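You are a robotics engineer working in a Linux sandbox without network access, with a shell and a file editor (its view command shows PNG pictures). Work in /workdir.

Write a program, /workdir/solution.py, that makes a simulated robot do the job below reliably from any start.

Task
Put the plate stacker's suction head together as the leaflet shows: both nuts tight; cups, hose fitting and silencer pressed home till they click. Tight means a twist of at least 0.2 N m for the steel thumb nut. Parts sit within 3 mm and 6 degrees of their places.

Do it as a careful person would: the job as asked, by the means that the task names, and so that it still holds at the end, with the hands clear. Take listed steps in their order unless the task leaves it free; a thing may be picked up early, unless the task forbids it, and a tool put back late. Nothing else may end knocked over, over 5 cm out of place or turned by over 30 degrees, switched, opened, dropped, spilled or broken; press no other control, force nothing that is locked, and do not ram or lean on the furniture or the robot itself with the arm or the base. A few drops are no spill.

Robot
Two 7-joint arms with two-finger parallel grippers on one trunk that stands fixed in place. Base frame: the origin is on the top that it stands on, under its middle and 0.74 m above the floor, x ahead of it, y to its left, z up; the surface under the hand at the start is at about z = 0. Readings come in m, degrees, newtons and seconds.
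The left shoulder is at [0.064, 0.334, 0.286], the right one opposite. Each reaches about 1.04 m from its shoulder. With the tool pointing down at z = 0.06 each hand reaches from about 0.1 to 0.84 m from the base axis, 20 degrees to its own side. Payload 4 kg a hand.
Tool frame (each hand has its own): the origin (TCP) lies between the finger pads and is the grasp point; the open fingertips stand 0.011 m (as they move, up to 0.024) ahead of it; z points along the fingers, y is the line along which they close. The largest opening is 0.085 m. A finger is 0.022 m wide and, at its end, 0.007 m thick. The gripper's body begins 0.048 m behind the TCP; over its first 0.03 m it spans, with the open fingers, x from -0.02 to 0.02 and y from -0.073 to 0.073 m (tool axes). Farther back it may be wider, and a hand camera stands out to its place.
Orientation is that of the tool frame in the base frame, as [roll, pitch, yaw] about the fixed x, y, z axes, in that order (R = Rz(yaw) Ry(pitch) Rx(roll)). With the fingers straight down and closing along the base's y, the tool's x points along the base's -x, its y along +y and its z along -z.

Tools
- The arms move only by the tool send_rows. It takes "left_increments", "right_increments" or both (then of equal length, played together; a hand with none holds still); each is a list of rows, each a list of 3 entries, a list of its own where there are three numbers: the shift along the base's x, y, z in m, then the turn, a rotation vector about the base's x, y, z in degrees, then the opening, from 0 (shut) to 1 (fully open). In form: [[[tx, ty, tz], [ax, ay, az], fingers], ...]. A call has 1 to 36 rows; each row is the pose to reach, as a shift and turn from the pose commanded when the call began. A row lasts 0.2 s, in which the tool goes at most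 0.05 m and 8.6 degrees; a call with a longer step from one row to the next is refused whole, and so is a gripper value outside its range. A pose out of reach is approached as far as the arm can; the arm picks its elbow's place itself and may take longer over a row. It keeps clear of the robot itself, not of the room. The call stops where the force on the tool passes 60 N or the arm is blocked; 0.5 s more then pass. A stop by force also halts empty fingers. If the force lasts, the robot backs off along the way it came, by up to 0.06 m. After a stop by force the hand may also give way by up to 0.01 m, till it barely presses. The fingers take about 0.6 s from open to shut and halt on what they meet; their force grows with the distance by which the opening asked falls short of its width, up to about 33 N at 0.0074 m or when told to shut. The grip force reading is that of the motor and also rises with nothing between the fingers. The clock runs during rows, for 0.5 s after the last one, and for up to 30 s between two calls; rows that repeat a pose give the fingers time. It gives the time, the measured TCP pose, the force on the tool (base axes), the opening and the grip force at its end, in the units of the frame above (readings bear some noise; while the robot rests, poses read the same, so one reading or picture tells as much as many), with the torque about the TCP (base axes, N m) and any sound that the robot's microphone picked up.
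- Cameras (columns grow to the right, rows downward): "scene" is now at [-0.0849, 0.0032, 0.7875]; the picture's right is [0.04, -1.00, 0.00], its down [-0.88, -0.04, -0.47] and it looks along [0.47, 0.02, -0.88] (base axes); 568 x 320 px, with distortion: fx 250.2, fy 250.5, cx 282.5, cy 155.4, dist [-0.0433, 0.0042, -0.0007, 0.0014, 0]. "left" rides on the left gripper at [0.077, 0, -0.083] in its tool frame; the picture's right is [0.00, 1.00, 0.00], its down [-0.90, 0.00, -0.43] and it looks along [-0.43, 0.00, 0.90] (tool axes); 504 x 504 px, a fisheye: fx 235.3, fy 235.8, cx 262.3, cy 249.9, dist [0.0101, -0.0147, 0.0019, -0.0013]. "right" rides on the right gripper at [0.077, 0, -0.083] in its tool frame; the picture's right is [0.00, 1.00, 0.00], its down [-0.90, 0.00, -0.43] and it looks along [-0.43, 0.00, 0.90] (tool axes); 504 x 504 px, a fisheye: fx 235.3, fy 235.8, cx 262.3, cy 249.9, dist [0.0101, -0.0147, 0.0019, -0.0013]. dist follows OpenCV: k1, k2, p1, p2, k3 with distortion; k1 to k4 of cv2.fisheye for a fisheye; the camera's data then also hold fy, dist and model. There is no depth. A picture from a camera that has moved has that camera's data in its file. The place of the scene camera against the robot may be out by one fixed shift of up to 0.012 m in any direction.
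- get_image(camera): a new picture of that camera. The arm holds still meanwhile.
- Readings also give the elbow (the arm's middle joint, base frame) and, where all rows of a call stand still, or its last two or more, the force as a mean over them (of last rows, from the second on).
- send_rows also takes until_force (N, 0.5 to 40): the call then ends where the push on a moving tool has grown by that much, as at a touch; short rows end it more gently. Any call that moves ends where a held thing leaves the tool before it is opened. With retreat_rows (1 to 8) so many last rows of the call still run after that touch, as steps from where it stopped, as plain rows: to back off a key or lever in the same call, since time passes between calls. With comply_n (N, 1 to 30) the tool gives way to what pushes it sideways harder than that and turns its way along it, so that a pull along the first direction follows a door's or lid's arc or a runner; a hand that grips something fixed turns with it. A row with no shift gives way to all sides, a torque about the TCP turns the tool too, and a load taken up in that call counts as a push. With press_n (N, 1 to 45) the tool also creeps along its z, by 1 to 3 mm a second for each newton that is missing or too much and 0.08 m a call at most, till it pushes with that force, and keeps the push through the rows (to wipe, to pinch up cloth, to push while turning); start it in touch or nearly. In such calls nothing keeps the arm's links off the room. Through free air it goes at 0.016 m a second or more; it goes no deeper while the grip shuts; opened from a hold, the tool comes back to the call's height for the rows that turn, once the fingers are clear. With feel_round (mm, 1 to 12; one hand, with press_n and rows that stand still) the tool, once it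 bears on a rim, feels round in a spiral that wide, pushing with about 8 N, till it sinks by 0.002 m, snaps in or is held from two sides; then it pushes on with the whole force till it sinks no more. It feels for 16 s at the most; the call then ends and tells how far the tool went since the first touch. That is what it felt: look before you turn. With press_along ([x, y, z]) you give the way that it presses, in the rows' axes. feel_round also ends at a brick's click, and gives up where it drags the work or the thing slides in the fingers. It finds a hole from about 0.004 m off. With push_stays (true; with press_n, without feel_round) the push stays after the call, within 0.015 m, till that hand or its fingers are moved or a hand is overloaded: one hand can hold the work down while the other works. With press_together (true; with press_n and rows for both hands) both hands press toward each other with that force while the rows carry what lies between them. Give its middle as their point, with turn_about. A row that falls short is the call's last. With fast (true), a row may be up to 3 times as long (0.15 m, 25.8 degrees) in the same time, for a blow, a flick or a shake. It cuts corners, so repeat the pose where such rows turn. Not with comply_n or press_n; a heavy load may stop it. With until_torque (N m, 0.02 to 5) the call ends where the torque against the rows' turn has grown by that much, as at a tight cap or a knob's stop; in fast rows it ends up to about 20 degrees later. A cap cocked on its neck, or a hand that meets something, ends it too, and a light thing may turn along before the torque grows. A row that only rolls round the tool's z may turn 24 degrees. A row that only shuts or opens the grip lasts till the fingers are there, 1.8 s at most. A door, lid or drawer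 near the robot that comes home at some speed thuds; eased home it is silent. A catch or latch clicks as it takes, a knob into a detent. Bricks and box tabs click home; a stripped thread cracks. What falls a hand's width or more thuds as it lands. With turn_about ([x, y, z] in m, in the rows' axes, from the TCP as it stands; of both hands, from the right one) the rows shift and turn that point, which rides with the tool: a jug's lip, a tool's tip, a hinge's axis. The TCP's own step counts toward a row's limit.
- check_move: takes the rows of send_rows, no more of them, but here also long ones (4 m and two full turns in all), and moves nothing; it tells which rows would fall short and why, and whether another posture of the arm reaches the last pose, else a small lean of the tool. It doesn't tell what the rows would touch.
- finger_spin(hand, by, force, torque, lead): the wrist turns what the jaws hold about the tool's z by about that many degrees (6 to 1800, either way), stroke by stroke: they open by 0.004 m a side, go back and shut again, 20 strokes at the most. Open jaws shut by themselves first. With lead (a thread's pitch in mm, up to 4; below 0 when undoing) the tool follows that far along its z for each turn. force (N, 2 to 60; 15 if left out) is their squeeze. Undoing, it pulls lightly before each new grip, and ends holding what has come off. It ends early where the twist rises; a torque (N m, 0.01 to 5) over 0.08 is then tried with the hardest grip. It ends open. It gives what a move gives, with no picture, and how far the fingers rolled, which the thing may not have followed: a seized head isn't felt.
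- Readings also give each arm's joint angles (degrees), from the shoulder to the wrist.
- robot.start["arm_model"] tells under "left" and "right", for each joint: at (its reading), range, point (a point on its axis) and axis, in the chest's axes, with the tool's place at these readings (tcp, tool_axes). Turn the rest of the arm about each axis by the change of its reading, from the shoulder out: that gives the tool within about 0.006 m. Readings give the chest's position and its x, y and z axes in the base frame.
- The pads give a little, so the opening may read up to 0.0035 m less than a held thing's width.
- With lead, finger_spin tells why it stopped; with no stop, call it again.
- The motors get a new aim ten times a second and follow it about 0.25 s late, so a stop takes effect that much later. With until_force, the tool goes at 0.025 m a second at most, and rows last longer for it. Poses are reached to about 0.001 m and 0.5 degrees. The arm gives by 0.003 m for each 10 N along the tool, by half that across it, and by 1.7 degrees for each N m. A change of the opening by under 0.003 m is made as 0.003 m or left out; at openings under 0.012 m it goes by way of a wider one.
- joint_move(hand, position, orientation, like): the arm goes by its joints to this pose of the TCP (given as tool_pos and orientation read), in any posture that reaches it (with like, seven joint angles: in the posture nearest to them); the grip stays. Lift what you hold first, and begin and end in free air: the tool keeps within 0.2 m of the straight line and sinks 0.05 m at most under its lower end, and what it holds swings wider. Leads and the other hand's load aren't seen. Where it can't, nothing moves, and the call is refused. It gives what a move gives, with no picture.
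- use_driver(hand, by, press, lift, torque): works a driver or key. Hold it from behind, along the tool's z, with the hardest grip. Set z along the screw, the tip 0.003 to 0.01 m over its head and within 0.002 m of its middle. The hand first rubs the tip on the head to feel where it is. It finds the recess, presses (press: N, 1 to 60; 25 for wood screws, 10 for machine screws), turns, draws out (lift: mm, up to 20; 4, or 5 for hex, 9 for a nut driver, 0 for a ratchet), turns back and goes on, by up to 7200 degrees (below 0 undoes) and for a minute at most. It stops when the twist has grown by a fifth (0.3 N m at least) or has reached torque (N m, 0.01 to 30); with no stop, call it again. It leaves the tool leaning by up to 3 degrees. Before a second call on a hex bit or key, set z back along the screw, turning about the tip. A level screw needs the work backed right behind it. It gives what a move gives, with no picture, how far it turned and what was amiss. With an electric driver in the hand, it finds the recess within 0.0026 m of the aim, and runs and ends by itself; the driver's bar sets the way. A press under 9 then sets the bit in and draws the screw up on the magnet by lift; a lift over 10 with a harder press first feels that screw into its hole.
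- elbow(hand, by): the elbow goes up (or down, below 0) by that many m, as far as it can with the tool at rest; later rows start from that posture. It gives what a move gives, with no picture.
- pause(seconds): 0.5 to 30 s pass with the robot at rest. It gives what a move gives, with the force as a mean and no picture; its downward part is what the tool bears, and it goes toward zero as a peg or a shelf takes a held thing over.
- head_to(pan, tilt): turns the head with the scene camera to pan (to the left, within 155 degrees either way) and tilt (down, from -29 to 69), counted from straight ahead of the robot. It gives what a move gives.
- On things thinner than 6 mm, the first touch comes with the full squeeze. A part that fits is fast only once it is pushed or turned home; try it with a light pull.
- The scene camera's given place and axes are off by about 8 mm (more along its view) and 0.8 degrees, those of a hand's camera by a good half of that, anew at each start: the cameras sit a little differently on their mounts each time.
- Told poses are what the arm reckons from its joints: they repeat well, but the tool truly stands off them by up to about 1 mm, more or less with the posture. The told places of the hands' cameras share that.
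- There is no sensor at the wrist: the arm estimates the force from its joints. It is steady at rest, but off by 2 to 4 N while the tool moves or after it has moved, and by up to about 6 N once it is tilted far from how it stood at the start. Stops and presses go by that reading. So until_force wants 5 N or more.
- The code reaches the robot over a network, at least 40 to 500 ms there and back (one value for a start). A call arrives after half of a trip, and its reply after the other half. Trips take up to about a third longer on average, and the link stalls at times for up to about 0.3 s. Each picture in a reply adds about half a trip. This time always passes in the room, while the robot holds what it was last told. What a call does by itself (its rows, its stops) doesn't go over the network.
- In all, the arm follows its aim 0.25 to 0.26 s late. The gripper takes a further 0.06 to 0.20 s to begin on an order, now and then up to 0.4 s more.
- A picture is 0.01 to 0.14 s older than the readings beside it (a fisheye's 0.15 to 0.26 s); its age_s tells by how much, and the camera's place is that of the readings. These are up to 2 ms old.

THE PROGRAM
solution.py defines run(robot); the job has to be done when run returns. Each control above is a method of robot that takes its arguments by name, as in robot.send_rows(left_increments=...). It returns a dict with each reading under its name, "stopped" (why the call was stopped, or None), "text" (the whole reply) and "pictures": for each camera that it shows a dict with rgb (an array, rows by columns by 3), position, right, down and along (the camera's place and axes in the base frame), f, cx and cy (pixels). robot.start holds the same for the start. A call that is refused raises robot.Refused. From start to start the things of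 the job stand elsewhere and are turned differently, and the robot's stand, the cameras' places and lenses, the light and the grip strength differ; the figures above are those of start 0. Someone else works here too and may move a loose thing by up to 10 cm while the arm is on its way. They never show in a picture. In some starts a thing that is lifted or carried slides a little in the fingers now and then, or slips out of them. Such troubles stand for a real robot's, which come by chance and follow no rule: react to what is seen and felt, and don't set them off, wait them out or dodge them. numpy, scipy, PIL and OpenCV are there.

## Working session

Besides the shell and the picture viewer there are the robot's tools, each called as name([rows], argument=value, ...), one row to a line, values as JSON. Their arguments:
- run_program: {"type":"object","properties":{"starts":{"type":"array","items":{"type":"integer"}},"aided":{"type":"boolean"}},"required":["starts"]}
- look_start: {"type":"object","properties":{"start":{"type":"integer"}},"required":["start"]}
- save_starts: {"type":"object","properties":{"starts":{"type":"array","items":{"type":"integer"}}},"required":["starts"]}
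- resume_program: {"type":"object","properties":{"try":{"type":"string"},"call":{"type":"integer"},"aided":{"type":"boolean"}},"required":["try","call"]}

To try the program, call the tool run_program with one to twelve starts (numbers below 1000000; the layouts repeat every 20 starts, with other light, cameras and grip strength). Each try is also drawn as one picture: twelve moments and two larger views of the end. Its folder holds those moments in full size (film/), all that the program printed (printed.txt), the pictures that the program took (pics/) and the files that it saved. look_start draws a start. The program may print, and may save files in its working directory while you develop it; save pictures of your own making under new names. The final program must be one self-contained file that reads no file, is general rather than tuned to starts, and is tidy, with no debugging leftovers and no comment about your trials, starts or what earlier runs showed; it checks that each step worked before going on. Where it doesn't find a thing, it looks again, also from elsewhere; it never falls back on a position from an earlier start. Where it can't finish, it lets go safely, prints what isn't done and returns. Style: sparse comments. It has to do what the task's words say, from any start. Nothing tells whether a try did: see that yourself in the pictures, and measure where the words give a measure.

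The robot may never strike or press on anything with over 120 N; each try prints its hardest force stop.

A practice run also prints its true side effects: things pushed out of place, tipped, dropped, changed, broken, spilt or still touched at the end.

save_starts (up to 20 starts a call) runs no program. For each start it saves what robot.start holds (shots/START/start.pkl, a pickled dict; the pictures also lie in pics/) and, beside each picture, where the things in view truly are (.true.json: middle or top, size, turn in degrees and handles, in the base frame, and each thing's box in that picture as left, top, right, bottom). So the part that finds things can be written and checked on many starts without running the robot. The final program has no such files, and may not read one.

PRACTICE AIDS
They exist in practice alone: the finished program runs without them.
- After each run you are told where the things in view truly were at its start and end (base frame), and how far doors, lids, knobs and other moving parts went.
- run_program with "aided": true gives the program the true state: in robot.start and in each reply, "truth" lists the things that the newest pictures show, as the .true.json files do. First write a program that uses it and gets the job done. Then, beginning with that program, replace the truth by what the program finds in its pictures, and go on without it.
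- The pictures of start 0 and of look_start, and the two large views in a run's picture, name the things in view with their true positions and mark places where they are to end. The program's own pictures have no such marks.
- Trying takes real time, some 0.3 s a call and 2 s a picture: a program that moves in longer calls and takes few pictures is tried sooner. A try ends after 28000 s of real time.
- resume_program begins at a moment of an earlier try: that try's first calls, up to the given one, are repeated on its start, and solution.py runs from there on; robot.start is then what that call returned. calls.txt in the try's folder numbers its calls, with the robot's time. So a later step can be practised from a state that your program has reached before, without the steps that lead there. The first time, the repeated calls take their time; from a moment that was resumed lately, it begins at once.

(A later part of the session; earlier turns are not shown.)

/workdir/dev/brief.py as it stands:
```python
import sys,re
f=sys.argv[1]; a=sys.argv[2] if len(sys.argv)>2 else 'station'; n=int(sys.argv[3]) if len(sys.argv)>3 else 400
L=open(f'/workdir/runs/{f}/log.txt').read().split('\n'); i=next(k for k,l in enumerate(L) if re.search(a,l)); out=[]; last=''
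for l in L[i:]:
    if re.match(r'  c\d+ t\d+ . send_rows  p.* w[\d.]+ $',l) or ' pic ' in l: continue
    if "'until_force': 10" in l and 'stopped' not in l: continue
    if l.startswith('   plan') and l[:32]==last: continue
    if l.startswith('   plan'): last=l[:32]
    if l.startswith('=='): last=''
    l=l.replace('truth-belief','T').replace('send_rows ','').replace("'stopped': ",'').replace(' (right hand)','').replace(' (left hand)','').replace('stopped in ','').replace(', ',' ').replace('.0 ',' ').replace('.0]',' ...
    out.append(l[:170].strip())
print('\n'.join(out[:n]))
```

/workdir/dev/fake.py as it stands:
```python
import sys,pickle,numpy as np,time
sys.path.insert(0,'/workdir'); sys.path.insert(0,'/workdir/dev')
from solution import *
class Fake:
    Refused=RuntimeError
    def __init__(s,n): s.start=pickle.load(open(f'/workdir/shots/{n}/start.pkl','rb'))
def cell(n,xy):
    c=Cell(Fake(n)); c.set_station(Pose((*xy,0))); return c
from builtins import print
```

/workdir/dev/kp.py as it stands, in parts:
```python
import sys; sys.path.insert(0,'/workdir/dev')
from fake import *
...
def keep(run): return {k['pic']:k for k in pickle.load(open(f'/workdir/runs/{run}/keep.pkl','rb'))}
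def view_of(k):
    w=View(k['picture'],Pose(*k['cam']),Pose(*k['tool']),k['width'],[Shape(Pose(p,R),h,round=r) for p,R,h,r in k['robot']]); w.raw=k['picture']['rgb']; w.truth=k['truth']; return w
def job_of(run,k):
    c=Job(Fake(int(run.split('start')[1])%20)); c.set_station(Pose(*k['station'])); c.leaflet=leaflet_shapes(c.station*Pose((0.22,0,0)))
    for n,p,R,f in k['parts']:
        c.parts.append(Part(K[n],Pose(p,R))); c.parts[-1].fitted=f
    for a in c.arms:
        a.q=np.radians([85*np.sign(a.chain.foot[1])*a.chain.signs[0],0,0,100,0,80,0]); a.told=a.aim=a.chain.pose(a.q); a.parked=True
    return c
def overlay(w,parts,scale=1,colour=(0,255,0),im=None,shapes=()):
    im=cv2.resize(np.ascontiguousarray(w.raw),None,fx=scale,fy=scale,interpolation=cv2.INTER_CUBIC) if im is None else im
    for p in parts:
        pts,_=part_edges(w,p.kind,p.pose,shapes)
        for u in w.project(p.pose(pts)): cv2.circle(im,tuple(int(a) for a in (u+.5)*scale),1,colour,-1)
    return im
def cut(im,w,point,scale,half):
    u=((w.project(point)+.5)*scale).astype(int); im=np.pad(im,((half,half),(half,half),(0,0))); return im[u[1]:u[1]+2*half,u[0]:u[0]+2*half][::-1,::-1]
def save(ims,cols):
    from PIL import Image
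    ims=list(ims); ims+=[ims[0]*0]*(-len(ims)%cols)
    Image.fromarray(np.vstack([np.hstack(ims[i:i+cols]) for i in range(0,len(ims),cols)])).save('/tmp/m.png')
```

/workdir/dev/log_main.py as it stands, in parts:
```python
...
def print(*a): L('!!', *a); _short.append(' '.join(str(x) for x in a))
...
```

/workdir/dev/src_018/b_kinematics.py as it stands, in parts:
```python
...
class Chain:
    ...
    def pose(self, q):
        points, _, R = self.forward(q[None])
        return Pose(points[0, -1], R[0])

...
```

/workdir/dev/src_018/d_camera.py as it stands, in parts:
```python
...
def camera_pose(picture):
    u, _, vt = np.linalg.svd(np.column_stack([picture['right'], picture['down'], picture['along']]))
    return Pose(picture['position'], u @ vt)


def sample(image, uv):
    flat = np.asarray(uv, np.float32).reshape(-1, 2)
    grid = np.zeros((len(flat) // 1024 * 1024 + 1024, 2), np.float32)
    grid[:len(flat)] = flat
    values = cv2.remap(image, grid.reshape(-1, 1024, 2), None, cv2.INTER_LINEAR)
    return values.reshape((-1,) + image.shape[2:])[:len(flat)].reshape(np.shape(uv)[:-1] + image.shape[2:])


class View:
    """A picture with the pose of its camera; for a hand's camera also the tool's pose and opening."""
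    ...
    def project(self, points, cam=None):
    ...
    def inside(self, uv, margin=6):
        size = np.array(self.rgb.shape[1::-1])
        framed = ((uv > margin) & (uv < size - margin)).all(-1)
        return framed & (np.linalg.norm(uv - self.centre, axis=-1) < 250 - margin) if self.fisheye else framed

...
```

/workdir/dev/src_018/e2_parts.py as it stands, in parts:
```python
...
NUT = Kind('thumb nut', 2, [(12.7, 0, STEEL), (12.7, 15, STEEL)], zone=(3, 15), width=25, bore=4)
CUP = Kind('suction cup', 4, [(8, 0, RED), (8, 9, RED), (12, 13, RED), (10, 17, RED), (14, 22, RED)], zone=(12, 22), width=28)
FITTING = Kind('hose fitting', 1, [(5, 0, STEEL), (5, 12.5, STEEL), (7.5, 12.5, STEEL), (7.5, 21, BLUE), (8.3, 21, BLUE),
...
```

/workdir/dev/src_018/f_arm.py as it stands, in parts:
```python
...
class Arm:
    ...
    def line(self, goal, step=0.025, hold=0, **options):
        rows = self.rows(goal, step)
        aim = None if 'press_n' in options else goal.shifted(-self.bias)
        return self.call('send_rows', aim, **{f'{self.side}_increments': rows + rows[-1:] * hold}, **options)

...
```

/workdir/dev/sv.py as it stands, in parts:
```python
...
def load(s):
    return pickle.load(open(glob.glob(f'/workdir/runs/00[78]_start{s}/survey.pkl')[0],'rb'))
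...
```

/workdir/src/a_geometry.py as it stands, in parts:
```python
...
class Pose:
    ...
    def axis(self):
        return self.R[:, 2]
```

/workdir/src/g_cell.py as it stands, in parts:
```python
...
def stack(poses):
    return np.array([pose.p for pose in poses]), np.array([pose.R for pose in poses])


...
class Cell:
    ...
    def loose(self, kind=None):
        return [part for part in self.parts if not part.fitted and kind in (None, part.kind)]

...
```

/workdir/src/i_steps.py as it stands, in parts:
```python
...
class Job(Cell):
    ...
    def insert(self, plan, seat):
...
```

```bash
cd /workdir && python dev/brief.py 019_start5 '== keeper' 75 | cut -c1-160
```

```text
== keeper plate [0 0 67] cpu 38
plan left seats True tilt 0 short 0 low 1 open 70 cost 0.2
measured keeper plate [100.9 259.7 14.8] tilt 0 share 0.97 T [-0.2 1 0.2] tilt 0
in hand T [0.4 1.1 -0.2] tilt 0
c258 t508 l {until_force: 8} p[0.5 -0.4 87.2] F[-0 -0 3] w56
left -0.7
shows True 0.88 [-0.1 -0.2 -0.6] T [0.6 0.7 0] tilt 0
== thumb nut [0 78 80] cpu 39
plan left seats True tilt 0 short 0 low 4 open 39 cost 0.1
measured thumb nut [115.8 -87.6 7.5] tilt 0 share 0.85 T [0.9 1.3 0.5] tilt 0
in hand T [-0.2 0.4 0.2] tilt 0
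c276 t535 l {until_force: 8} p[0.4 77.8 108.4] F[-0 -1 4] w23.9
left 0.6
c277 t585 l finger_sp {by: 720 lead: 1.25 torque: 0.6} p[0.3 77.9 106.1] F[-1 -0 -1] w37.2 {fingers rolled: 720.0 strokes: 5}
c279 t645 l finger_sp {by: 720 lead: 1.25 torque: 0.6} p[0.4 77.6 104.2] F[-1 -1 2] w36.5 {fingers rolled: 720.0 strokes: 6}
c281 t705 l finger_sp {by: 720 lead: 1.25 torque: 0.6} p[0.8 77.8 101.1] F[0 -2 2] w36.5 {fingers rolled: 720.0 strokes: 6}
c283 t774 l finger_sp {by: 720 lead: 1.25 torque: 0.6} p[0.7 77.3 111.6] F[-0 1 0] w0 {the grip shut on nothing fingers rolled: 681.0 strokes: 5}
c285 t778 l finger_sp {by: 720 lead: 1.25 torque: 0.6} p[-0.9 78.2 111.3] F[-1 -0 0] w0 {the jaws are shut and hold nothing}
c287 t781 l finger_sp {by: 720 lead: 1.25 torque: 0.6} p[-1 79.8 111.5] F[-1 -1 0] w0 {the jaws are shut and hold nothing}
c289 t784 l finger_sp {by: 720 lead: 1.25 torque: 0.6} p[-1.7 80.6 111.5] F[-0 -1 0] w0 {the jaws are shut and hold nothing}
c291 t788 l finger_sp {by: 720 lead: 1.25 torque: 0.6} p[-1.7 80.6 111.5] F[-1 -1 0] w0 {the jaws are shut and hold nothing}
c293 t791 l finger_sp {by: 720 lead: 1.25 torque: 0.6} p[-1.9 81.6 111.4] F[-1 -1 -0] w0 {the jaws are shut and hold nothing}
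!! thumb nut: it does not get tight
measured thumb nut [-2.5 78.2 86.6] tilt 0 share 0.69 T [3.1 0.6 -6.6] tilt 0
!! thumb nut: it slipped out of the fingers
measured thumb nut [187.4 12.1 7.4] tilt 0 share 0.78 T [1.2 1.7 0.6] tilt 0
in hand T [0.9 0.3 0.2] tilt 1
bar offset [0.1 1 -0.4]
c326 t846 l {until_force: 8} p[0.1 79.2 115.5] F[-0 -0 2] w23.9 {row 6: F}
c327 t863 l {press_n: 10 feel_round: 4} p[0.1 78.4 115.5] F[-1 -2 8] w23.9 {the left tool went since the first touch: [0.0002 -0.0009 -0.0001]}
c328 t864 l {until_force: 8} p[-0.6 78.6 115.1] F[-2 -3 0] w23.9 {row 3: F}
c329 t882 l {press_n: 10 feel_round: 4} p[-1 77.6 115.2] F[3 -1 7] w23.9 {the left tool went since the first touch: [-0.0006 -0.0011 0]}
c330 t883 l {until_force: 8} p[-2.2 78.1 115.2] F[-0 -1 2] w23.9 {row 3: F}
c331 t901 l {press_n: 10 feel_round: 8} p[-1.8 76.8 115.2] F[2 1 6] w23.9 {the left tool went since the first touch: [0.0003 -0.0012 0]}
left 7.5
!! thumb nut: it did not go in
c336 t910 l {until_force: 6} p[187.9 12.1 27.7] F[0 1 2] w23.9 {row 11: F}
measured thumb nut [187.9 12.3 7.5] tilt 0 share 0.76 T [0.8 1.4 0.5] tilt 0
in hand T [0.8 0 0.3] tilt 1
bar offset [0.5 -0.3 -1]
c357 t945 l {until_force: 8} p[0 78.1 115.4] F[0 0 -0] w25.6 {row 6: F}
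c358 t962 l {press_n: 10 feel_round: 4} p[0.4 77.3 115] F[-0 1 6] w25.6 {the left tool went since the first touch: [0 -0.0005 -0.0003]}
c359 t963 l {until_force: 8} p[0 77.4 114.9] F[-1 -1 1] w25.6 {row 2: F}
c360 t981 l {press_n: 10 feel_round: 4} p[-0.4 76.3 114.3] F[-0 0 5] w25.3 {the left tool went since the first touch: [-0.0002 -0.0007 -0.0006]}
c361 t982 l {until_force: 8} p[-1.3 76.6 114.1] F[-2 0 -0] w25.3 {row 3: F}
c362 t999 l {press_n: 10 feel_round: 8} p[-2.5 70.1 113.6] F[4 -4 8] w24.3 {the left tool went since the first touch: [-0.0015 -0.0061 -0.0003]}
left 6.6
!! thumb nut: it did not go in
c367 t1008 l {until_force: 6} p[188 12 26.3] F[-2 -1 -0] w24.3
measured thumb nut [188 11.7 7.6] tilt 0 share 0.74 T [0.6 1 0.4] tilt 0
in hand T [0.2 1.1 0] tilt 1
c388 t1045 l {until_force: 8} p[0.1 78.3 115.3] F[1 -1 -0] w23.9 {row 6: F}
c389 t1062 l {press_n: 10 feel_round: 4} p[-0.3 76.6 115.4] F[-1 -2 8] w23.9 {the left tool went since the first touch: [-0.0007 -0.0018 -0.0001]}
c390 t1064 l {until_force: 8} p[-1 77.6 115.2] F[-1 -2 0] w23.9 {row 3: F}
c391 t1081 l {press_n: 10 feel_round: 4} p[-0.1 79.4 115.3] F[-5 -1 10] w23.9 {the left tool went since the first touch: [0.001 0.0018 0]}
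c392 t1082 l {until_force: 8} p[-0.6 79.3 115.3] F[1 -0 1] w23.9 {row 3: F}
c393 t1100 l {press_n: 10 feel_round: 8} p[-1.1 73 115] F[2 -3 5] w23.9 {the left tool went since the first touch: [-0.0013 -0.0064 0]}
left 6.9
!! thumb nut: it did not go in
c398 t1111 l {until_force: 6} p[187.8 11.9 27.7] F[-1 -0 5] w23.9
measured thumb nut [187.9 12.2 7.6] tilt 0 share 0.75 T [0.7 1.6 0.4] tilt 0
in hand T [0.4 0.9 0.3] tilt 1
c419 t1150 l {until_force: 8} p[-0.2 78.2 115.5] F[0 -3 0] w23.9 {row 6: F}
c420 t1168 l {press_n: 10 feel_round: 4} p[-0.1 77.4 115.5] F[2 -1 7] w23.9 {the left tool went since the first touch: [-0.0001 -0.0008 0]}
c421 t1169 l {until_force: 8} p[-1.2 78 115.3] F[0 -2 1] w23.9 {row 3: F}
c422 t1186 l {press_n: 10 feel_round: 4} p[-1.9 77.6 115.2] F[2 -2 6] w23.9 {the left tool went since the first touch: [0.0002 -0.0012 0]}
c423 t1188 l {until_force: 8} p[-2.1 77.7 115.2] F[-1 -0 1] w23.9 {row 3: F}
c424 t1205 l {press_n: 10 feel_round: 8} p[-1.5 71.5 115.2] F[4 -2 9] w23.9 {the left tool went since the first touch: [0.0004 -0.0062 0]}
left 7.1
!! thumb nut: it did not go in
c429 t1219 l {until_force: 6} p[187.9 12.1 27.5] F[-2 1 4] w23.9
measured thumb nut [187.8 12.3 7.5] tilt 0 share 0.72 T [0.8 1.4 0.5] tilt 0
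in hand T [0 0.5 -0.7] tilt 0
c450 t1262 l {until_force: 8} p[-0.3 78.5 115.6] F[-1 0 1] w23.9 {row 6: F}
c451 t1280 l {press_n: 10 feel_round: 4} p[-0.3 77.3 115.4] F[0 -4 6] w23.9 {the left tool went since the first touch: [-0.0004 -0.0012 0]}
```

```bash
cd /workdir && cat > /tmp/r2.py <<'E'
import sys; sys.path.insert(0,'/workdir/dev')
from kp import *
ims=[]
for run,pics in (('019_start1',(60,61)),('019_start18',(-2,-3)),('019_start2',(-2,-3))):
    ks=keep(run)
    for i in pics:
        k=ks[i if i>0 else max(ks)+i+1]; w=view_of(k)
        t=[x for x in k['truth'] if x['name']=='suction cup']
        x=min(t,key=lambda x:np.linalg.norm((np.array(x['centre'])-w.tool.p)[:2]))
        print(x)
        im=overlay(w,[],4); ims.append(cut(im,w,np.array(x['centre']),4,200))
save(ims,3)
E
python /tmp/r2.py
```

```text
{'name': 'suction cup', 'centre': [0.26, -0.455, 0.031], 'size': [0.028, 0.028, 0.022], 'yaw': -96.0, 'tilt': 0, 'foot_top_z': [0.02, 0.043]}
{'name': 'suction cup', 'centre': [0.26, -0.456, 0.031], 'size': [0.028, 0.028, 0.022], 'yaw': -95.0, 'tilt': 0, 'foot_top_z': [0.02, 0.043]}
{'name': 'suction cup', 'centre': [0.226, -0.134, 0.031], 'size': [0.028, 0.028, 0.022], 'yaw': -86.0, 'tilt': 0, 'foot_top_z': [0.02, 0.043]}
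{'name': 'suction cup', 'centre': [0.226, -0.134, 0.031], 'size': [0.028, 0.028, 0.022], 'yaw': -86.0, 'tilt': 0, 'foot_top_z': [0.02, 0.043]}
{'name': 'suction cup', 'centre': [0.265, -0.285, 0.031], 'size': [0.028, 0.028, 0.022], 'yaw': -90.0, 'tilt': 0, 'foot_top_z': [0.02, 0.043]}
{'name': 'suction cup', 'centre': [0.265, -0.285, 0.031], 'size': [0.028, 0.028, 0.022], 'yaw': -90.0, 'tilt': 0, 'foot_top_z': [0.02, 0.043]}
```

View /tmp/m.png

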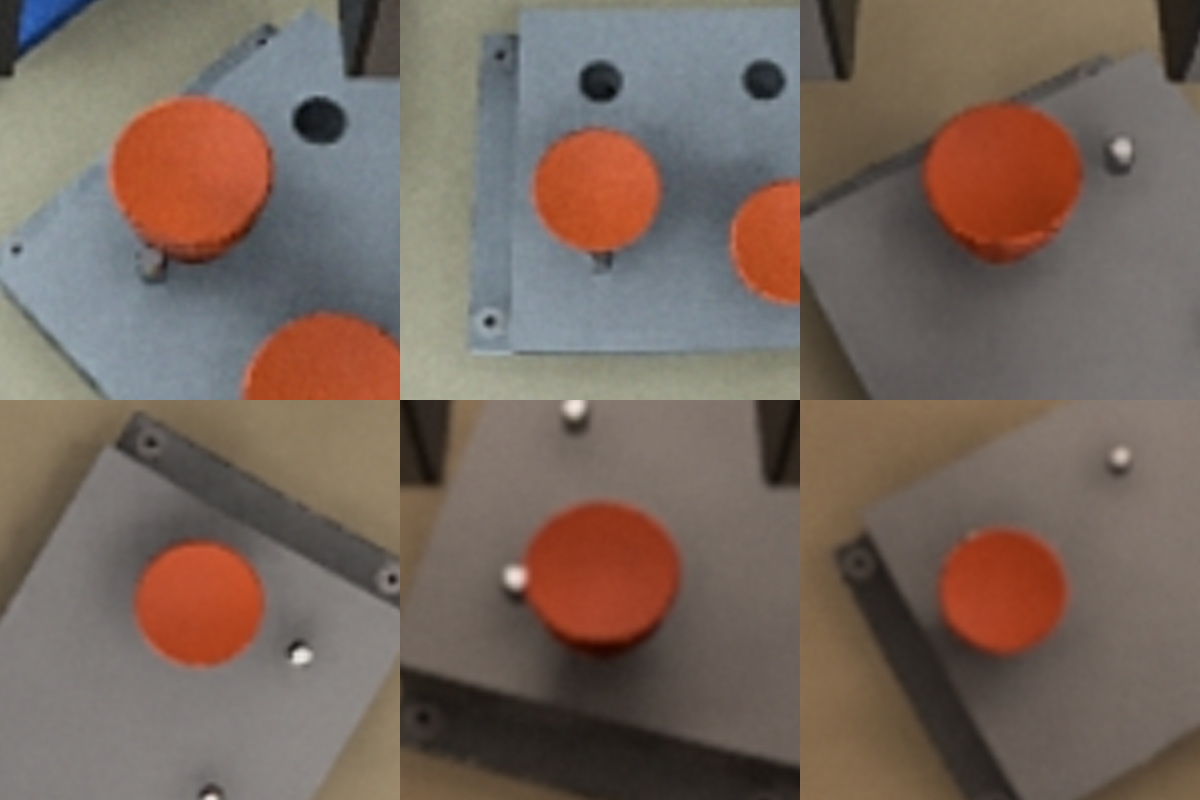

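View /workdir/runs/019_start19/film.png

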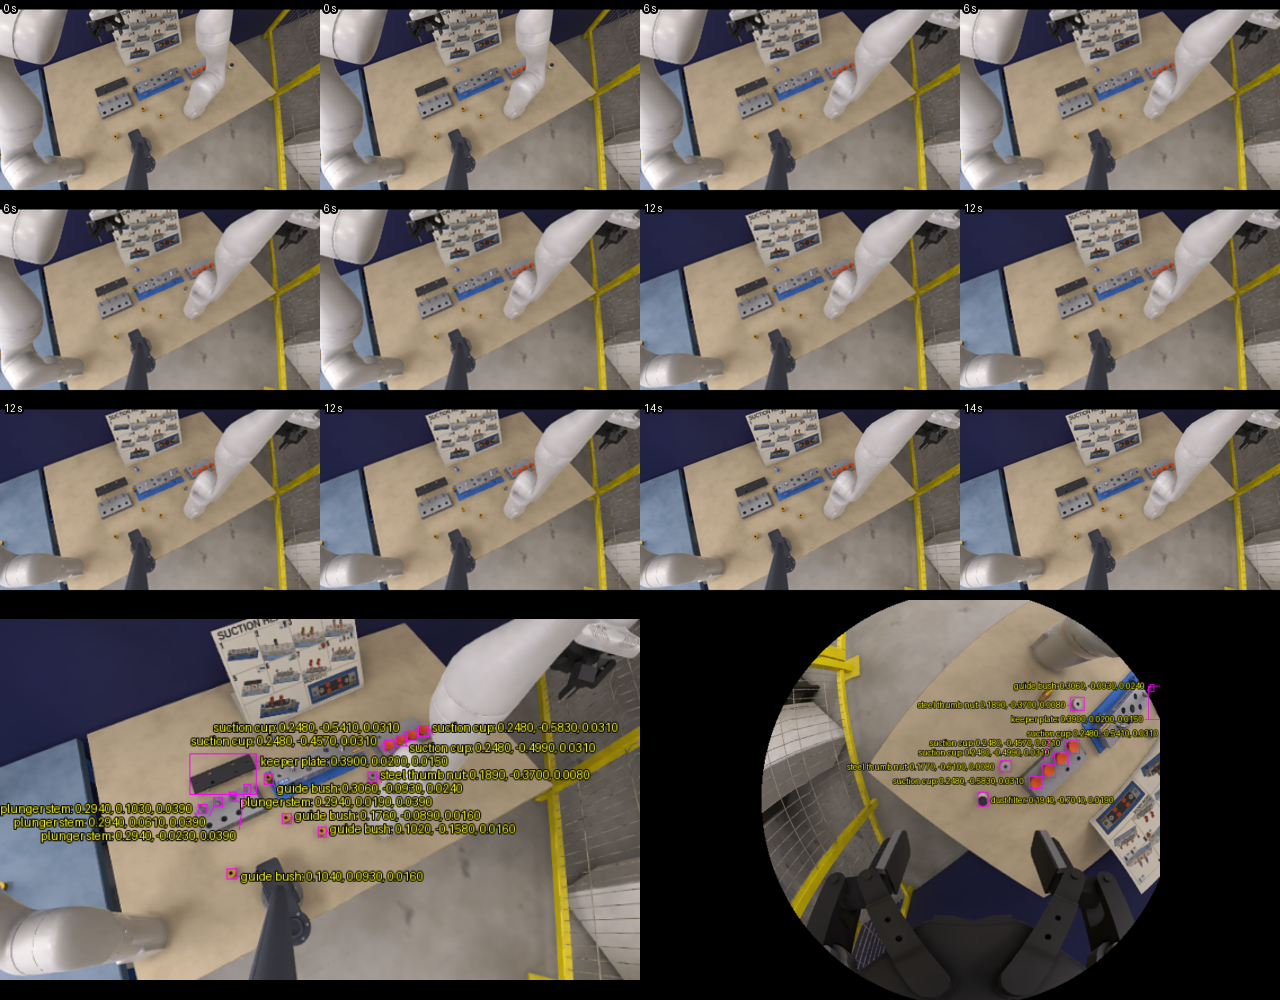

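```bash
cd /workdir && for s in 1 18 2 7; do echo start $s; grep -B2 'did not close' runs/019_start$s/log.txt | grep -v 'did not\|--' | awk 'NR%2==1' | cut -c1-100 | head -12; done; grep -h 'measured suction' runs/01[789]*/log.txt | awk '{print $4,$5,$6}' | sort | uniq | wc -l; grep -A7 'measured suction' runs/019_start18/log.txt | cut -c1-130 | head -40
```

```text
start 1
  c323 t1070 r send_rows  p[-29.8, -214.8, 57.0] F[0.0, -0.0, 0.0] w17.9 
  c336 t1091 r send_rows  p[-29.5, -215.7, 57.5] F[-1.0, -1.0, 1.0] w18.5 
  c351 t1123 r send_rows  p[-29.4, -215.7, 57.7] F[-2.0, 0.0, 2.0] w18.5 
  c364 t1145 r send_rows  p[-28.9, -216.2, 57.1] F[-1.0, 0.0, -1.0] w17.9 
  c377 t1167 r send_rows  p[-27.8, -216.6, 57.8] F[-1.0, -0.0, -0.0] w18.5 
  c390 t1194 r send_rows  p[-25.1, -220.6, 56.5] F[-0.0, 0.0, 1.0] w18.5 
  c403 t1215 r send_rows  p[-23.3, -216.5, 56.8] F[-0.0, 1.0, 1.0] w18.5 
  c416 t1243 r send_rows  p[-23.2, -214.3, 56.2] F[-1.0, 1.0, -1.0] w18.5 
  c432 t1277 r send_rows  p[-28.1, -215.9, 57.8] F[-3.0, 0.0, 2.0] w18.5 
  c445 t1302 r send_rows  p[-26.7, -220.3, 55.2] F[-0.0, -0.0, -0.0] w18.5 
  c458 t1324 r send_rows  p[-30.0, -221.7, 56.4] F[-2.0, 1.0, 2.0] w18.5 
  c471 t1348 r send_rows  p[-25.3, -213.1, 57.0] F[-2.0, 0.0, 0.0] w17.9 
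start 18
  c418 t1602 r send_rows  p[-17.1, -344.9, 57.2] F[1.0, -1.0, 4.0] w18.6 
  c431 t1622 r send_rows  p[-17.2, -345.6, 57.4] F[-0.0, 1.0, 4.0] w18.6 
  c444 t1643 r send_rows  p[-17.2, -345.3, 57.8] F[-1.0, -1.0, 6.0] w18.6 
  c457 t1663 r send_rows  p[-16.7, -345.5, 57.1] F[-1.0, 0.0, 2.0] w18.6 
  c470 t1689 r send_rows  p[-16.3, -344.6, 57.3] F[-1.0, -1.0, 3.0] w18.6 
  c483 t1710 r send_rows  p[-16.2, -344.5, 56.7] F[-2.0, -0.0, 2.0] w18.6 
  c496 t1729 r send_rows  p[-15.5, -344.7, 57.1] F[1.0, 0.0, 4.0] w18.6 
  c509 t1748 r send_rows  p[-15.0, -344.5, 57.5] F[0.0, -2.0, 4.0] w18.6 
  c522 t1769 r send_rows  p[-14.7, -344.8, 57.0] F[0.0, 2.0, 5.0] w18.6 
  c535 t1789 r send_rows  p[-14.6, -344.3, 57.5] F[-0.0, -3.0, 3.0] w18.6 
  c548 t1811 r send_rows  p[-14.3, -344.2, 57.3] F[3.0, -2.0, 4.0] w18.6 
  c561 t1837 r send_rows  p[-14.1, -344.3, 56.8] F[-2.0, 1.0, 4.0] w18.6 
start 2
  c372 t1160 l send_rows  p[-26.4, -343.2, 57.8] F[-0.0, -0.0, 2.0] w17.9 
  c385 t1178 l send_rows  p[-26.6, -343.0, 57.5] F[0.0, -0.0, 2.0] w18.9 
  c398 t1198 l send_rows  p[-27.0, -343.1, 58.0] F[0.0, -2.0, 2.0] w17.9 
  c411 t1218 l send_rows  p[-26.1, -343.2, 57.5] F[-0.0, -2.0, 1.0] w18.9 
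  c424 t1239 l send_rows  p[-25.0, -344.2, 58.1] F[-1.0, -2.0, 2.0] w18.5 
  c437 t1259 l send_rows  p[-25.3, -343.9, 57.3] F[-1.0, -1.0, 1.0] w18.9 
  c450 t1290 l send_rows  p[-24.8, -343.8, 57.6] F[-1.0, -2.0, 2.0] w18.9 
  c463 t1310 l send_rows  p[-25.3, -343.6, 53.7] F[-2.0, -2.0, 2.0] w17.9 
  c476 t1331 l send_rows  p[-25.1, -344.4, 57.5] F[-1.0, -2.0, 1.0] w18.9 
  c489 t1353 l send_rows  p[-25.0, -345.1, 58.4] F[-0.0, -2.0, 2.0] w17.9 
  c502 t1376 l send_rows  p[-25.1, -344.7, 57.7] F[-0.0, -2.0, 1.0] w18.9 
  c515 t1398 l send_rows  p[-24.5, -345.1, 57.7] F[0.0, -3.0, 2.0] w17.9 
start 7
  c370 t1186 r send_rows  p[-21.6, -220.4, 56.3] F[1.0, -1.0, 0.0] w18.8 
  c383 t1215 r send_rows  p[-21.9, -220.1, 56.7] F[1.0, -0.0, 3.0] w18.8 
  c400 t1255 l send_rows  p[-21.6, -209.3, 57.2] F[2.0, -1.0, 2.0] w18.4 
  c413 t1288 l send_rows  p[-22.7, -210.4, 52.6] F[1.0, -0.0, 2.0] w18.4 
  c430 t1340 r send_rows  p[-18.9, -216.6, 56.7] F[2.0, -0.0, 1.0] w18.4 
  c445 t1388 r send_rows  p[-19.7, -215.6, 56.4] F[-0.0, 0.0, 1.0] w18.4 
  c459 t1421 r send_rows  p[-21.7, -219.7, 56.3] F[1.0, -1.0, 1.0] w18.8 
  c472 t1456 r send_rows  p[-18.8, -215.8, 57.1] F[1.0, 0.0, 2.0] w18.4 
  c485 t1485 r send_rows  p[-22.0, -219.3, 56.2] F[-1.0, -0.0, 2.0] w18.8 
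  c503 t1523 l send_rows  p[-22.9, -208.6, 56.1] F[1.0, 1.0, 1.0] w18.4 
  c516 t1554 l send_rows  p[-23.0, -209.7, 53.0] F[2.0, 0.0, 3.0] w18.4 
  c534 t1613 r send_rows  p[-19.6, -215.8, 56.7] F[0.0, -1.0, 4.0] w18.4 
88
   measured suction cup [-41.8, -217.4, 31.2] tilt 0 share 0.6 truth-belief [-0.0, 0.2, -0.2] tilt 0
   plan left seats True tilt 0 short 0.0 low 13.0 open 42 cost 0.3
  c348 t1484 l send_rows  p[-41.8, -217.4, 87.0] F[-1.0, 1.0, 1.0] w42.6 
  c349 t1486 l send_rows {'until_force': 10} p[-41.7, -217.2, 56.7] F[1.0, 1.0, 2.0] w42.6 
  c350 t1487 l send_rows  p[-41.8, -217.3, 56.9] F[1.0, 1.0, 2.0] w42.6 
  c351 t1488 l send_rows  p[-41.7, -217.3, 56.9] F[1.0, 1.0, 2.0] w27.0 
  c352 t1490 l send_rows  p[-41.5, -217.3, 107.4] F[0.0, 2.0, 1.0] w27.7 
  c355 pic 67 left
--
   measured suction cup [-41.8, -259.3, 31.3] tilt 0 share 0.61 truth-belief [-0.1, 0.1, -0.3] tilt 0
   plan left seats True tilt 0 short 0.0 low 13.0 open 42 cost 0.1
  c367 t1513 l send_rows  p[-42.0, -259.1, 87.0] F[-1.0, 2.0, 1.0] w42.2 
  c368 t1516 l send_rows {'until_force': 10} p[-41.9, -259.4, 56.9] F[0.0, 2.0, 0.0] w42.2 
  c369 t1517 l send_rows  p[-41.9, -259.4, 56.9] F[0.0, 2.0, 0.0] w42.2 
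  c370 t1519 l send_rows  p[-41.9, -259.5, 57.1] F[-0.0, 2.0, 1.0] w27.7 
  c371 t1520 l send_rows  p[-41.4, -258.8, 107.5] F[1.0, 2.0, -1.0] w27.7 
  c373 pic 70 left
--
   measured suction cup [-41.8, -301.0, 31.3] tilt 0 share 0.57 truth-belief [-0.1, -0.1, -0.3] tilt 0
   plan right seats True tilt 0 short 0.0 low 13.0 open 42 cost 0.2
  c393 t1562 r send_rows  p[-42.0, -301.2, 87.0] F[-1.0, 1.0, 4.0] w41.4 
  c394 t1564 r send_rows {'until_force': 10} p[-41.9, -301.1, 57.3] F[0.0, -1.0, 2.0] w41.4 
  c395 t1566 r send_rows  p[-41.9, -301.0, 57.5] F[0.0, -1.0, 2.0] w41.4 
  c396 t1567 r send_rows  p[-41.8, -300.9, 57.5] F[0.0, -1.0, 2.0] w27.0 
  c397 t1568 r send_rows  p[-41.4, -300.8, 107.8] F[-1.0, 2.0, 0.0] w27.7 
  c401 pic 73 right
--
   measured suction cup [-17.6, -344.8, 31.2] tilt 0 share 0.67 truth-belief [-0.2, -0.4, -0.2] tilt 0
   plan right seats True tilt 0 short 0.0 low 13.0 open 42 cost 0.3
  c415 t1597 r send_rows  p[-17.8, -345.5, 87.5] F[-1.0, -2.0, 2.0] w42.2 
  c416 t1600 r send_rows {'until_force': 10} p[-17.3, -345.1, 57.6] F[2.0, -1.0, 3.0] w42.2 
  c417 t1601 r send_rows  p[-17.2, -345.0, 57.8] F[2.0, -1.0, 3.0] w42.2 
  c418 t1602 r send_rows  p[-17.1, -344.9, 57.2] F[1.0, -1.0, 4.0] w18.6 
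  c419 t1604 r send_rows  p[-17.1, -344.9, 57.2] F[1.0, -1.0, 3.0] w42.2 
!! suction cup: the fingers did not close on it
--
   measured suction cup [-17.4, -345.2, 31.0] tilt 0 share 0.54 truth-belief [0.5, -0.0, 0.0] tilt 0
   plan right seats True tilt 0 short 0.0 low 13.0 open 42 cost 0.3
  c428 t1617 r send_rows  p[-17.4, -345.7, 86.9] F[-1.0, -0.0, 5.0] w42.6 
  c429 t1620 r send_rows {'until_force': 10} p[-17.6, -345.6, 56.6] F[-0.0, 1.0, 4.0] w42.6 
```

```bash
cd /workdir && python - <<'E'
import sys; sys.path.insert(0,'dev')
from fake import *
for n in range(20):
    f=Fake(n); print(n,[np.round(f.start[k],2).tolist() for k in ('left_tool_pos','right_tool_pos')], np.round(f.start['left_joint angles']).tolist(), np.round(f.start['right_joint angles']).tolist())
E
```

```text
0 [[0.46, -0.02, 0.38], [0.46, -0.51, 0.33]] [42.0, 31.0, 3.0, 51.0, -2.0, 98.0, 140.0] [6.0, 20.0, 44.0, 82.0, -14.0, 84.0, -142.0]
1 [[0.54, -0.02, 0.31], [0.4, -0.43, 0.32]] [29.0, 44.0, -19.0, 43.0, 13.0, 95.0, 138.0] [47.0, 22.0, 89.0, 99.0, -23.0, 82.0, -135.0]
2 [[0.37, 0.08, 0.37], [0.46, -0.29, 0.31]] [22.0, 12.0, -21.0, 82.0, 4.0, 87.0, 137.0] [-41.0, 32.0, -78.0, 89.0, 32.0, 84.0, 142.0]
3 [[0.54, -0.01, 0.3], [0.36, -0.53, 0.35]] [30.0, 42.0, -13.0, 47.0, 8.0, 92.0, 141.0] [-10.0, 6.0, 27.0, 93.0, -3.0, 82.0, -143.0]
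4 [[0.39, 0.25, 0.38], [0.36, -0.12, 0.37]] [6.0, 3.0, -8.0, 90.0, 0.0, 87.0, 166.0] [10.0, 8.0, -29.0, 87.0, 4.0, 86.0, 141.0]
5 [[0.36, 0.09, 0.34], [0.42, -0.18, 0.35]] [21.0, 11.0, -20.0, 88.0, 4.0, 82.0, 138.0] [-12.0, 16.0, -46.0, 86.0, 11.0, 83.0, 146.0]
6 [[0.45, 0.08, 0.31], [0.39, -0.38, 0.32]] [3.0, 30.0, -50.0, 78.0, 22.0, 83.0, 128.0] [109.0, -41.0, 71.0, 102.0, 39.0, 93.0, 139.0]
7 [[0.46, -0.01, 0.37], [0.4, -0.5, 0.31]] [34.0, 30.0, -11.0, 54.0, 6.0, 96.0, 136.0] [6.0, 12.0, 40.0, 95.0, -8.0, 76.0, -144.0]
8 [[0.46, 0.02, 0.38], [0.4, -0.42, 0.29]] [38.0, 27.0, -0.0, 57.0, 0.0, 96.0, 143.0] [51.0, 23.0, 90.0, 104.0, -24.0, 77.0, -135.0]
9 [[0.45, -0.07, 0.38], [0.47, -0.49, 0.34]] [46.0, 37.0, 4.0, 40.0, -3.0, 103.0, 136.0] [14.0, 22.0, 53.0, 81.0, -17.0, 85.0, -142.0]
10 [[0.46, -0.0, 0.38], [0.42, -0.42, 0.36]] [34.0, 30.0, -12.0, 52.0, 6.0, 98.0, 137.0] [44.0, 19.0, 82.0, 88.0, -19.0, 89.0, -143.0]
11 [[0.54, 0.01, 0.32], [0.42, -0.34, 0.27]] [27.0, 40.0, -16.0, 48.0, 10.0, 93.0, 141.0] [119.0, -44.0, 79.0, 104.0, 43.0, 87.0, 133.0]
12 [[0.45, 0.09, 0.29], [0.46, -0.3, 0.3]] [12.0, 24.0, -30.0, 82.0, 12.0, 76.0, 138.0] [-45.0, 38.0, -86.0, 91.0, 38.0, 87.0, 136.0]
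13 [[0.46, -0.02, 0.38], [0.47, -0.4, 0.35]] [42.0, 32.0, 2.0, 49.0, -1.0, 99.0, 139.0] [33.0, 20.0, 62.0, 83.0, -18.0, 87.0, -152.0]
14 [[0.46, -0.03, 0.38], [0.4, -0.48, 0.38]] [43.0, 33.0, 3.0, 47.0, -2.0, 100.0, 139.0] [8.0, 8.0, 39.0, 85.0, -5.0, 88.0, -149.0]
15 [[0.46, 0.04, 0.38], [0.44, -0.38, 0.32]] [34.0, 26.0, -5.0, 60.0, 2.0, 95.0, 142.0] [47.0, 20.0, 74.0, 93.0, -19.0, 82.0, -151.0]
16 [[0.54, 0.07, 0.31], [0.46, -0.29, 0.32]] [16.0, 36.0, -26.0, 59.0, 15.0, 88.0, 142.0] [-43.0, 35.0, -84.0, 88.0, 35.0, 88.0, 139.0]
17 [[0.5, 0.37, 0.29], [0.46, -0.06, 0.27]] [29.0, 25.0, 52.0, 86.0, -20.0, 79.0, -155.0] [26.0, 26.0, -13.0, 80.0, 6.0, 75.0, 140.0]
18 [[0.36, 0.49, 0.37], [0.37, 0.07, 0.37]] [-7.0, 3.0, 22.0, 91.0, -1.0, 86.0, -151.0] [53.0, 27.0, 1.0, 60.0, -0.0, 93.0, 128.0]
19 [[0.45, -0.08, 0.3], [0.45, -0.48, 0.31]] [66.0, 41.0, 45.0, 57.0, 153.0, -91.0, -29.0] [16.0, 20.0, 53.0, 89.0, -16.0, 79.0, -142.0]
```

```bash
cd /workdir && cat > /tmp/r3.py <<'E'
import sys; sys.path.insert(0,'/workdir/dev')
from kp import *
from PIL import Image, ImageDraw
import json,glob
ims=[]
for run in ('019_start1','019_start7','019_start18','019_start5'):
    ks=keep(run); st=ks[max(ks)]['station'][0]
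    f=sorted(glob.glob(f'/workdir/runs/{run}/pics/*scene.png'))[-1]; d=json.load(open(f[:-4]+'.json')); d['rgb']=np.array(Image.open(f).convert('RGB'))
    v=View(d,camera_pose(d))
    x,y=np.meshgrid(np.arange(1.2,-1.0,-0.007),np.arange(2,-2,-0.007),indexing='ij')
    top=sample(v.rgb,v.project(np.stack([x+st[0],y+st[1],np.full_like(x,-0.74)],-1))).astype(np.uint8)
    im=Image.fromarray(top); dr=ImageDraw.Draw(im)
    for yy in (-1.5,-1.0,-0.5,0,0.5,1,1.5): dr.line([((2-yy)/0.007,0),((2-yy)/0.007,400)],fill=(255,0,0)); dr.text(((2-yy)/0.007+2,2),str(yy))
    for xx in (-0.5,0,0.5): dr.line([(0,(1.2-xx)/0.007),(600,(1.2-xx)/0.007)],fill=(255,0,0))
    ims.append(np.array(im))
save(ims,2)
E
python /tmp/r3.py
```

```text
(no output)
```

View /tmp/m.png

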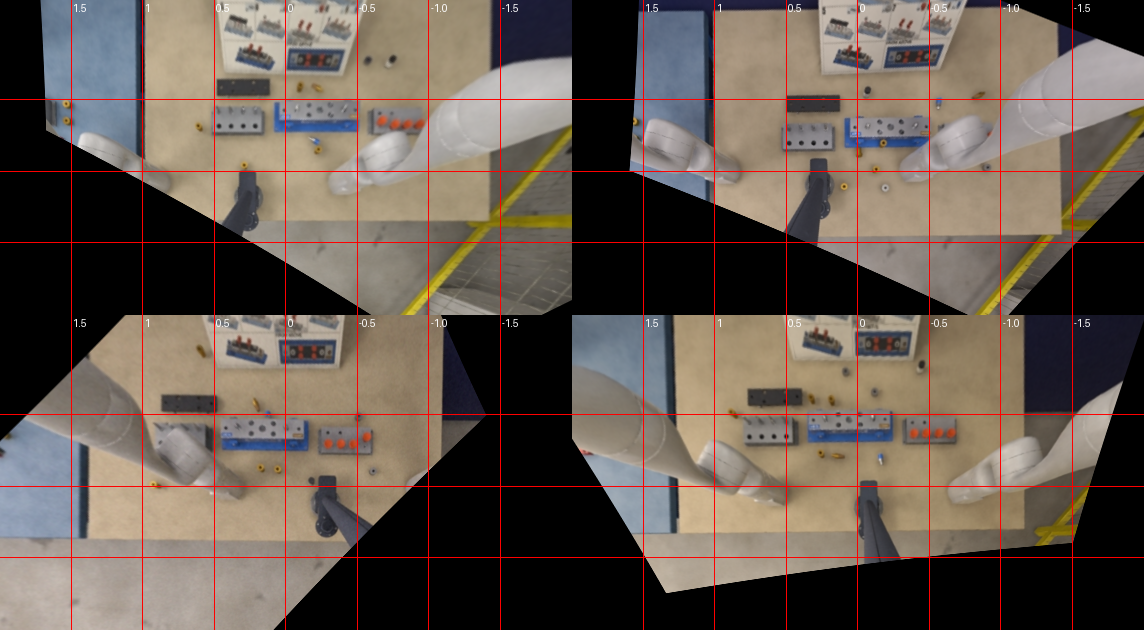

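```bash
cd /workdir && python dev/brief.py 019_start12 '== plunger stem .-17.0, -36' 16; echo; python dev/brief.py 019_start3 '== hose' 40; echo;  python dev/brief.py 019_start17 'station' 200 | grep -B4 -A8 '!!' | head -60
```

```text
== plunger stem [-17 -36 35] cpu 69
plan left seats True tilt 0 short 0 low 36 open 24 cost 0.7
measured plunger stem [4.1 343.2 38.5] tilt 0 share 0.52 T [-0.3 -0.3 0.5] tilt 0
!! plunger stem: it slipped out of the fingers
plan None
!! plunger stem: none was found that can be taken
!! plunger stem: none was found that can be taken
!! plunger stem: none was found that can be taken
!! plunger stem: none was found that can be taken
!! plunger stem: none was found that can be taken
!! plunger stem: none was found that can be taken
!! plunger stem: none was found that can be taken
!! plunger stem: none was found that can be taken
!! plunger stem: none was found that can be taken
!! plunger stem: none was found that can be taken
!! plunger stem: none was found that can be taken

== hose fitting [0 119 39.5] cpu 46
plan left seats False tilt 90 short 0 low 16.5 open 31 cost 0.9
measured hose fitting [-109.2 16.7 8.3] tilt 90 share 0.74
c372 t1222 l {until_force: 6} p[-141.9 145.6 26.8] F[1 -1 0] w15.6 {row 11: F}
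plan left seats True tilt 50 short 0.9 low 12.8 open 31 cost 4.7
measured hose fitting [-148.9 149.6 8.1] tilt 90 share 0.68
in hand
bar offset [1 0.2 0.3]
c389 t1264 l {until_force: 8} p[17.1 128.3 80.5] F[-0 0 5] w15.6
left 1.0
c390 t1266 l {press_n: 12} p[17.3 127.9 80.3] F[-1 1 12] w15.6
c391 t1267 l {press_n: 18} p[17.5 128 80.1] F[-1 1 18] w15.6
c392 t1269 l {press_n: 24} p[16.9 128.2 77] F[-3 3 23] w15.6 {heard: snap}
shows True 0.82 [-0 0.1 0.1]
== silencer [0 -119 39.5] cpu 65
plan None
!! silencer: none was found that can be taken
!! silencer: none was found that can be taken
shows False 0.08 [-0.2 0 -0.5]
!! silencer: none was found that can be taken
!! silencer: none was found that can be taken
plan left seats False tilt 90 short 0 low -7 open 58 cost 1.5
measured silencer [0.8 -175.6 10.9] tilt 90 share 0.71
plan None
!! silencer: there is no way to take it
shows False 0.19 [-0.4 0.8 0.7]
plan left seats False tilt 90 short 0 low -7 open 58 cost 2.9
measured silencer [1 -174.6 8.5] tilt 90 share 0.8
c453 t1462 l {until_force: 6} p[-150.1 22.3 25.1] F[-0 0 0] w45.2 {row 11: F}
plan right seats True tilt 40 short 6.6 low 7.1 open 30 cost 6.1
!! silencer: there is no clear way for the right arm
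!! silencer: there is no clear way for the right arm
!! silencer: there is no clear way for the right arm
!! silencer: there is no clear way for the right arm
!! silencer: there is no clear way for the right arm
!! silencer: there is no clear way for the right arm
!! Stopped: the silencer could not be fitted.
!! Not done: silencer.


shows True 0.93 [-0.1 0 -0.9] T [0.1 -0.4 0] tilt 0
== guide bush [17 -36 29] cpu 21
plan right seats True tilt 0 short 0 low 24.5 open 36 cost 0.1
measured guide bush [-64 86 15.9] tilt 0 share 0.84 T [0.1 -0.3 0.1] tilt 0
!! guide bush: it slipped out of the fingers
plan right seats False tilt 90 short 0 low 16.5 open 36 cost 0.8
measured guide bush [-80.5 99.3 9] tilt 82 share 0.82 T [-0.4 -0.7 -0] tilt 83
c95 t203 r {until_force: 6} p[130.4 -192.1 31.9] F[-1 -0 2] w20.4 {row 11: F}
plan right seats True tilt 0 short 0 low 24.5 open 36 cost 0.1
measured guide bush [154.3 -3.8 15.9] tilt 0 share 0.81 T [-0.3 -0.6 0.1] tilt 0
in hand T [0.2 -0.4 -0.9] tilt 1
c110 t227 r {until_force: 8} p[17 -36.6 77.9] F[-1 -1 6] w22
left 0.3
--
measured hose fitting [68 81.4 7.8] tilt 90 share 0.79
c385 t1159 l {until_force: 6} p[124.5 24.5 30.6] F[0 1 4] w16.4
plan left seats True tilt 60 short 0 low 14 open 31 cost 5.0
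measured hose fitting [126.2 24.4 8] tilt 90 share 0.86
!! hose fitting: it slipped out of the fingers
plan left seats True tilt 40 short 0 low 14.2 open 31 cost 5.1
measured hose fitting [137.6 30.8 7.8] tilt 90 share 0.86
in hand
c415 t1232 l {until_force: 8} p[12.2 131.3 81.8] F[0 2 1] w15.6 {row 9: F}
left 1.4
c416 t1234 l {press_n: 12} p[12.4 131.4 81.5] F[1 3 10] w15.6
c417 t1236 l {press_n: 18} p[12.4 131.4 81.3] F[1 3 19] w15.6
c418 t1238 l {press_n: 24} p[12.7 131.3 80] F[2 3 22] w15.6 {heard: snap}
--
c463 t1326 r {until_force: 8} p[0.6 -118.5 109.3] F[0 2 3] w0 {row 12: F}
c464 t1328 r {press_n: 14} p[0.6 -118.5 109.1] F[-0 0 14] w0
c465 t1330 r {press_n: 22} p[1.3 -117.6 108.7] F[-2 -0 22] w0
c466 t1331 r {press_n: 30} p[0.4 -118.5 107.9] F[-2 -5 30] w0 {heard: snap}
!! The suction head is assembled.
```

```bash
cd /workdir && cat > /tmp/r4.py <<'E'
import sys; sys.path.insert(0,'/workdir/dev')
from kp import *
ims=[]
for run,name in (('019_start12','plunger stem'),('019_start3','silencer')):
    ks=keep(run); best=[]
    for i,k in ks.items():
        w=view_of(k); st=k['station'][0] if k['station'] else None
        if st is None or i<(50 if name[0]=='p' else 70): continue
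        P=np.array([0.354,0.205,0.008]) if name[0]=='p' else st+(0.001,-0.175,0.008)
        if w.inside(w.project(P),40): best.append((np.linalg.norm(w.cam.p-P),i,P))
    best.sort(key=lambda b:b[0])
    for d,i,P in best[:3]:
        k=ks[i]; w=view_of(k); c=job_of(run,k); print(i,round(d,3),[(p.kind.name,((p.middle-c.station.p)*1e3).round().tolist(),p.pose.axis.round(2).tolist()) for p in c.loose() if np.linalg.norm(p.middle-P)<0.04])
        im=overlay(w,[p for p in c.loose() if np.linalg.norm(p.middle-P)<0.04],3); ims.append(cut(im,w,P,3,200))
save(ims,3)
E
python /tmp/r4.py
```

```text
50 0.211 [('keeper plate', [100.0, 260.0, 15.0], [0.0, 0.0, 1.0])]
53 0.214 [('keeper plate', [100.0, 260.0, 15.0], [0.0, 0.0, 1.0])]
55 0.238 [('keeper plate', [100.0, 260.0, 15.0], [0.0, 0.0, 1.0])]
78 0.174 [('silencer', [1.0, -177.0, 8.0], [-0.99, 0.14, 0.0])]
80 0.176 [('silencer', [1.0, -175.0, 8.0], [-0.99, 0.12, 0.0])]
79 0.242 []
```

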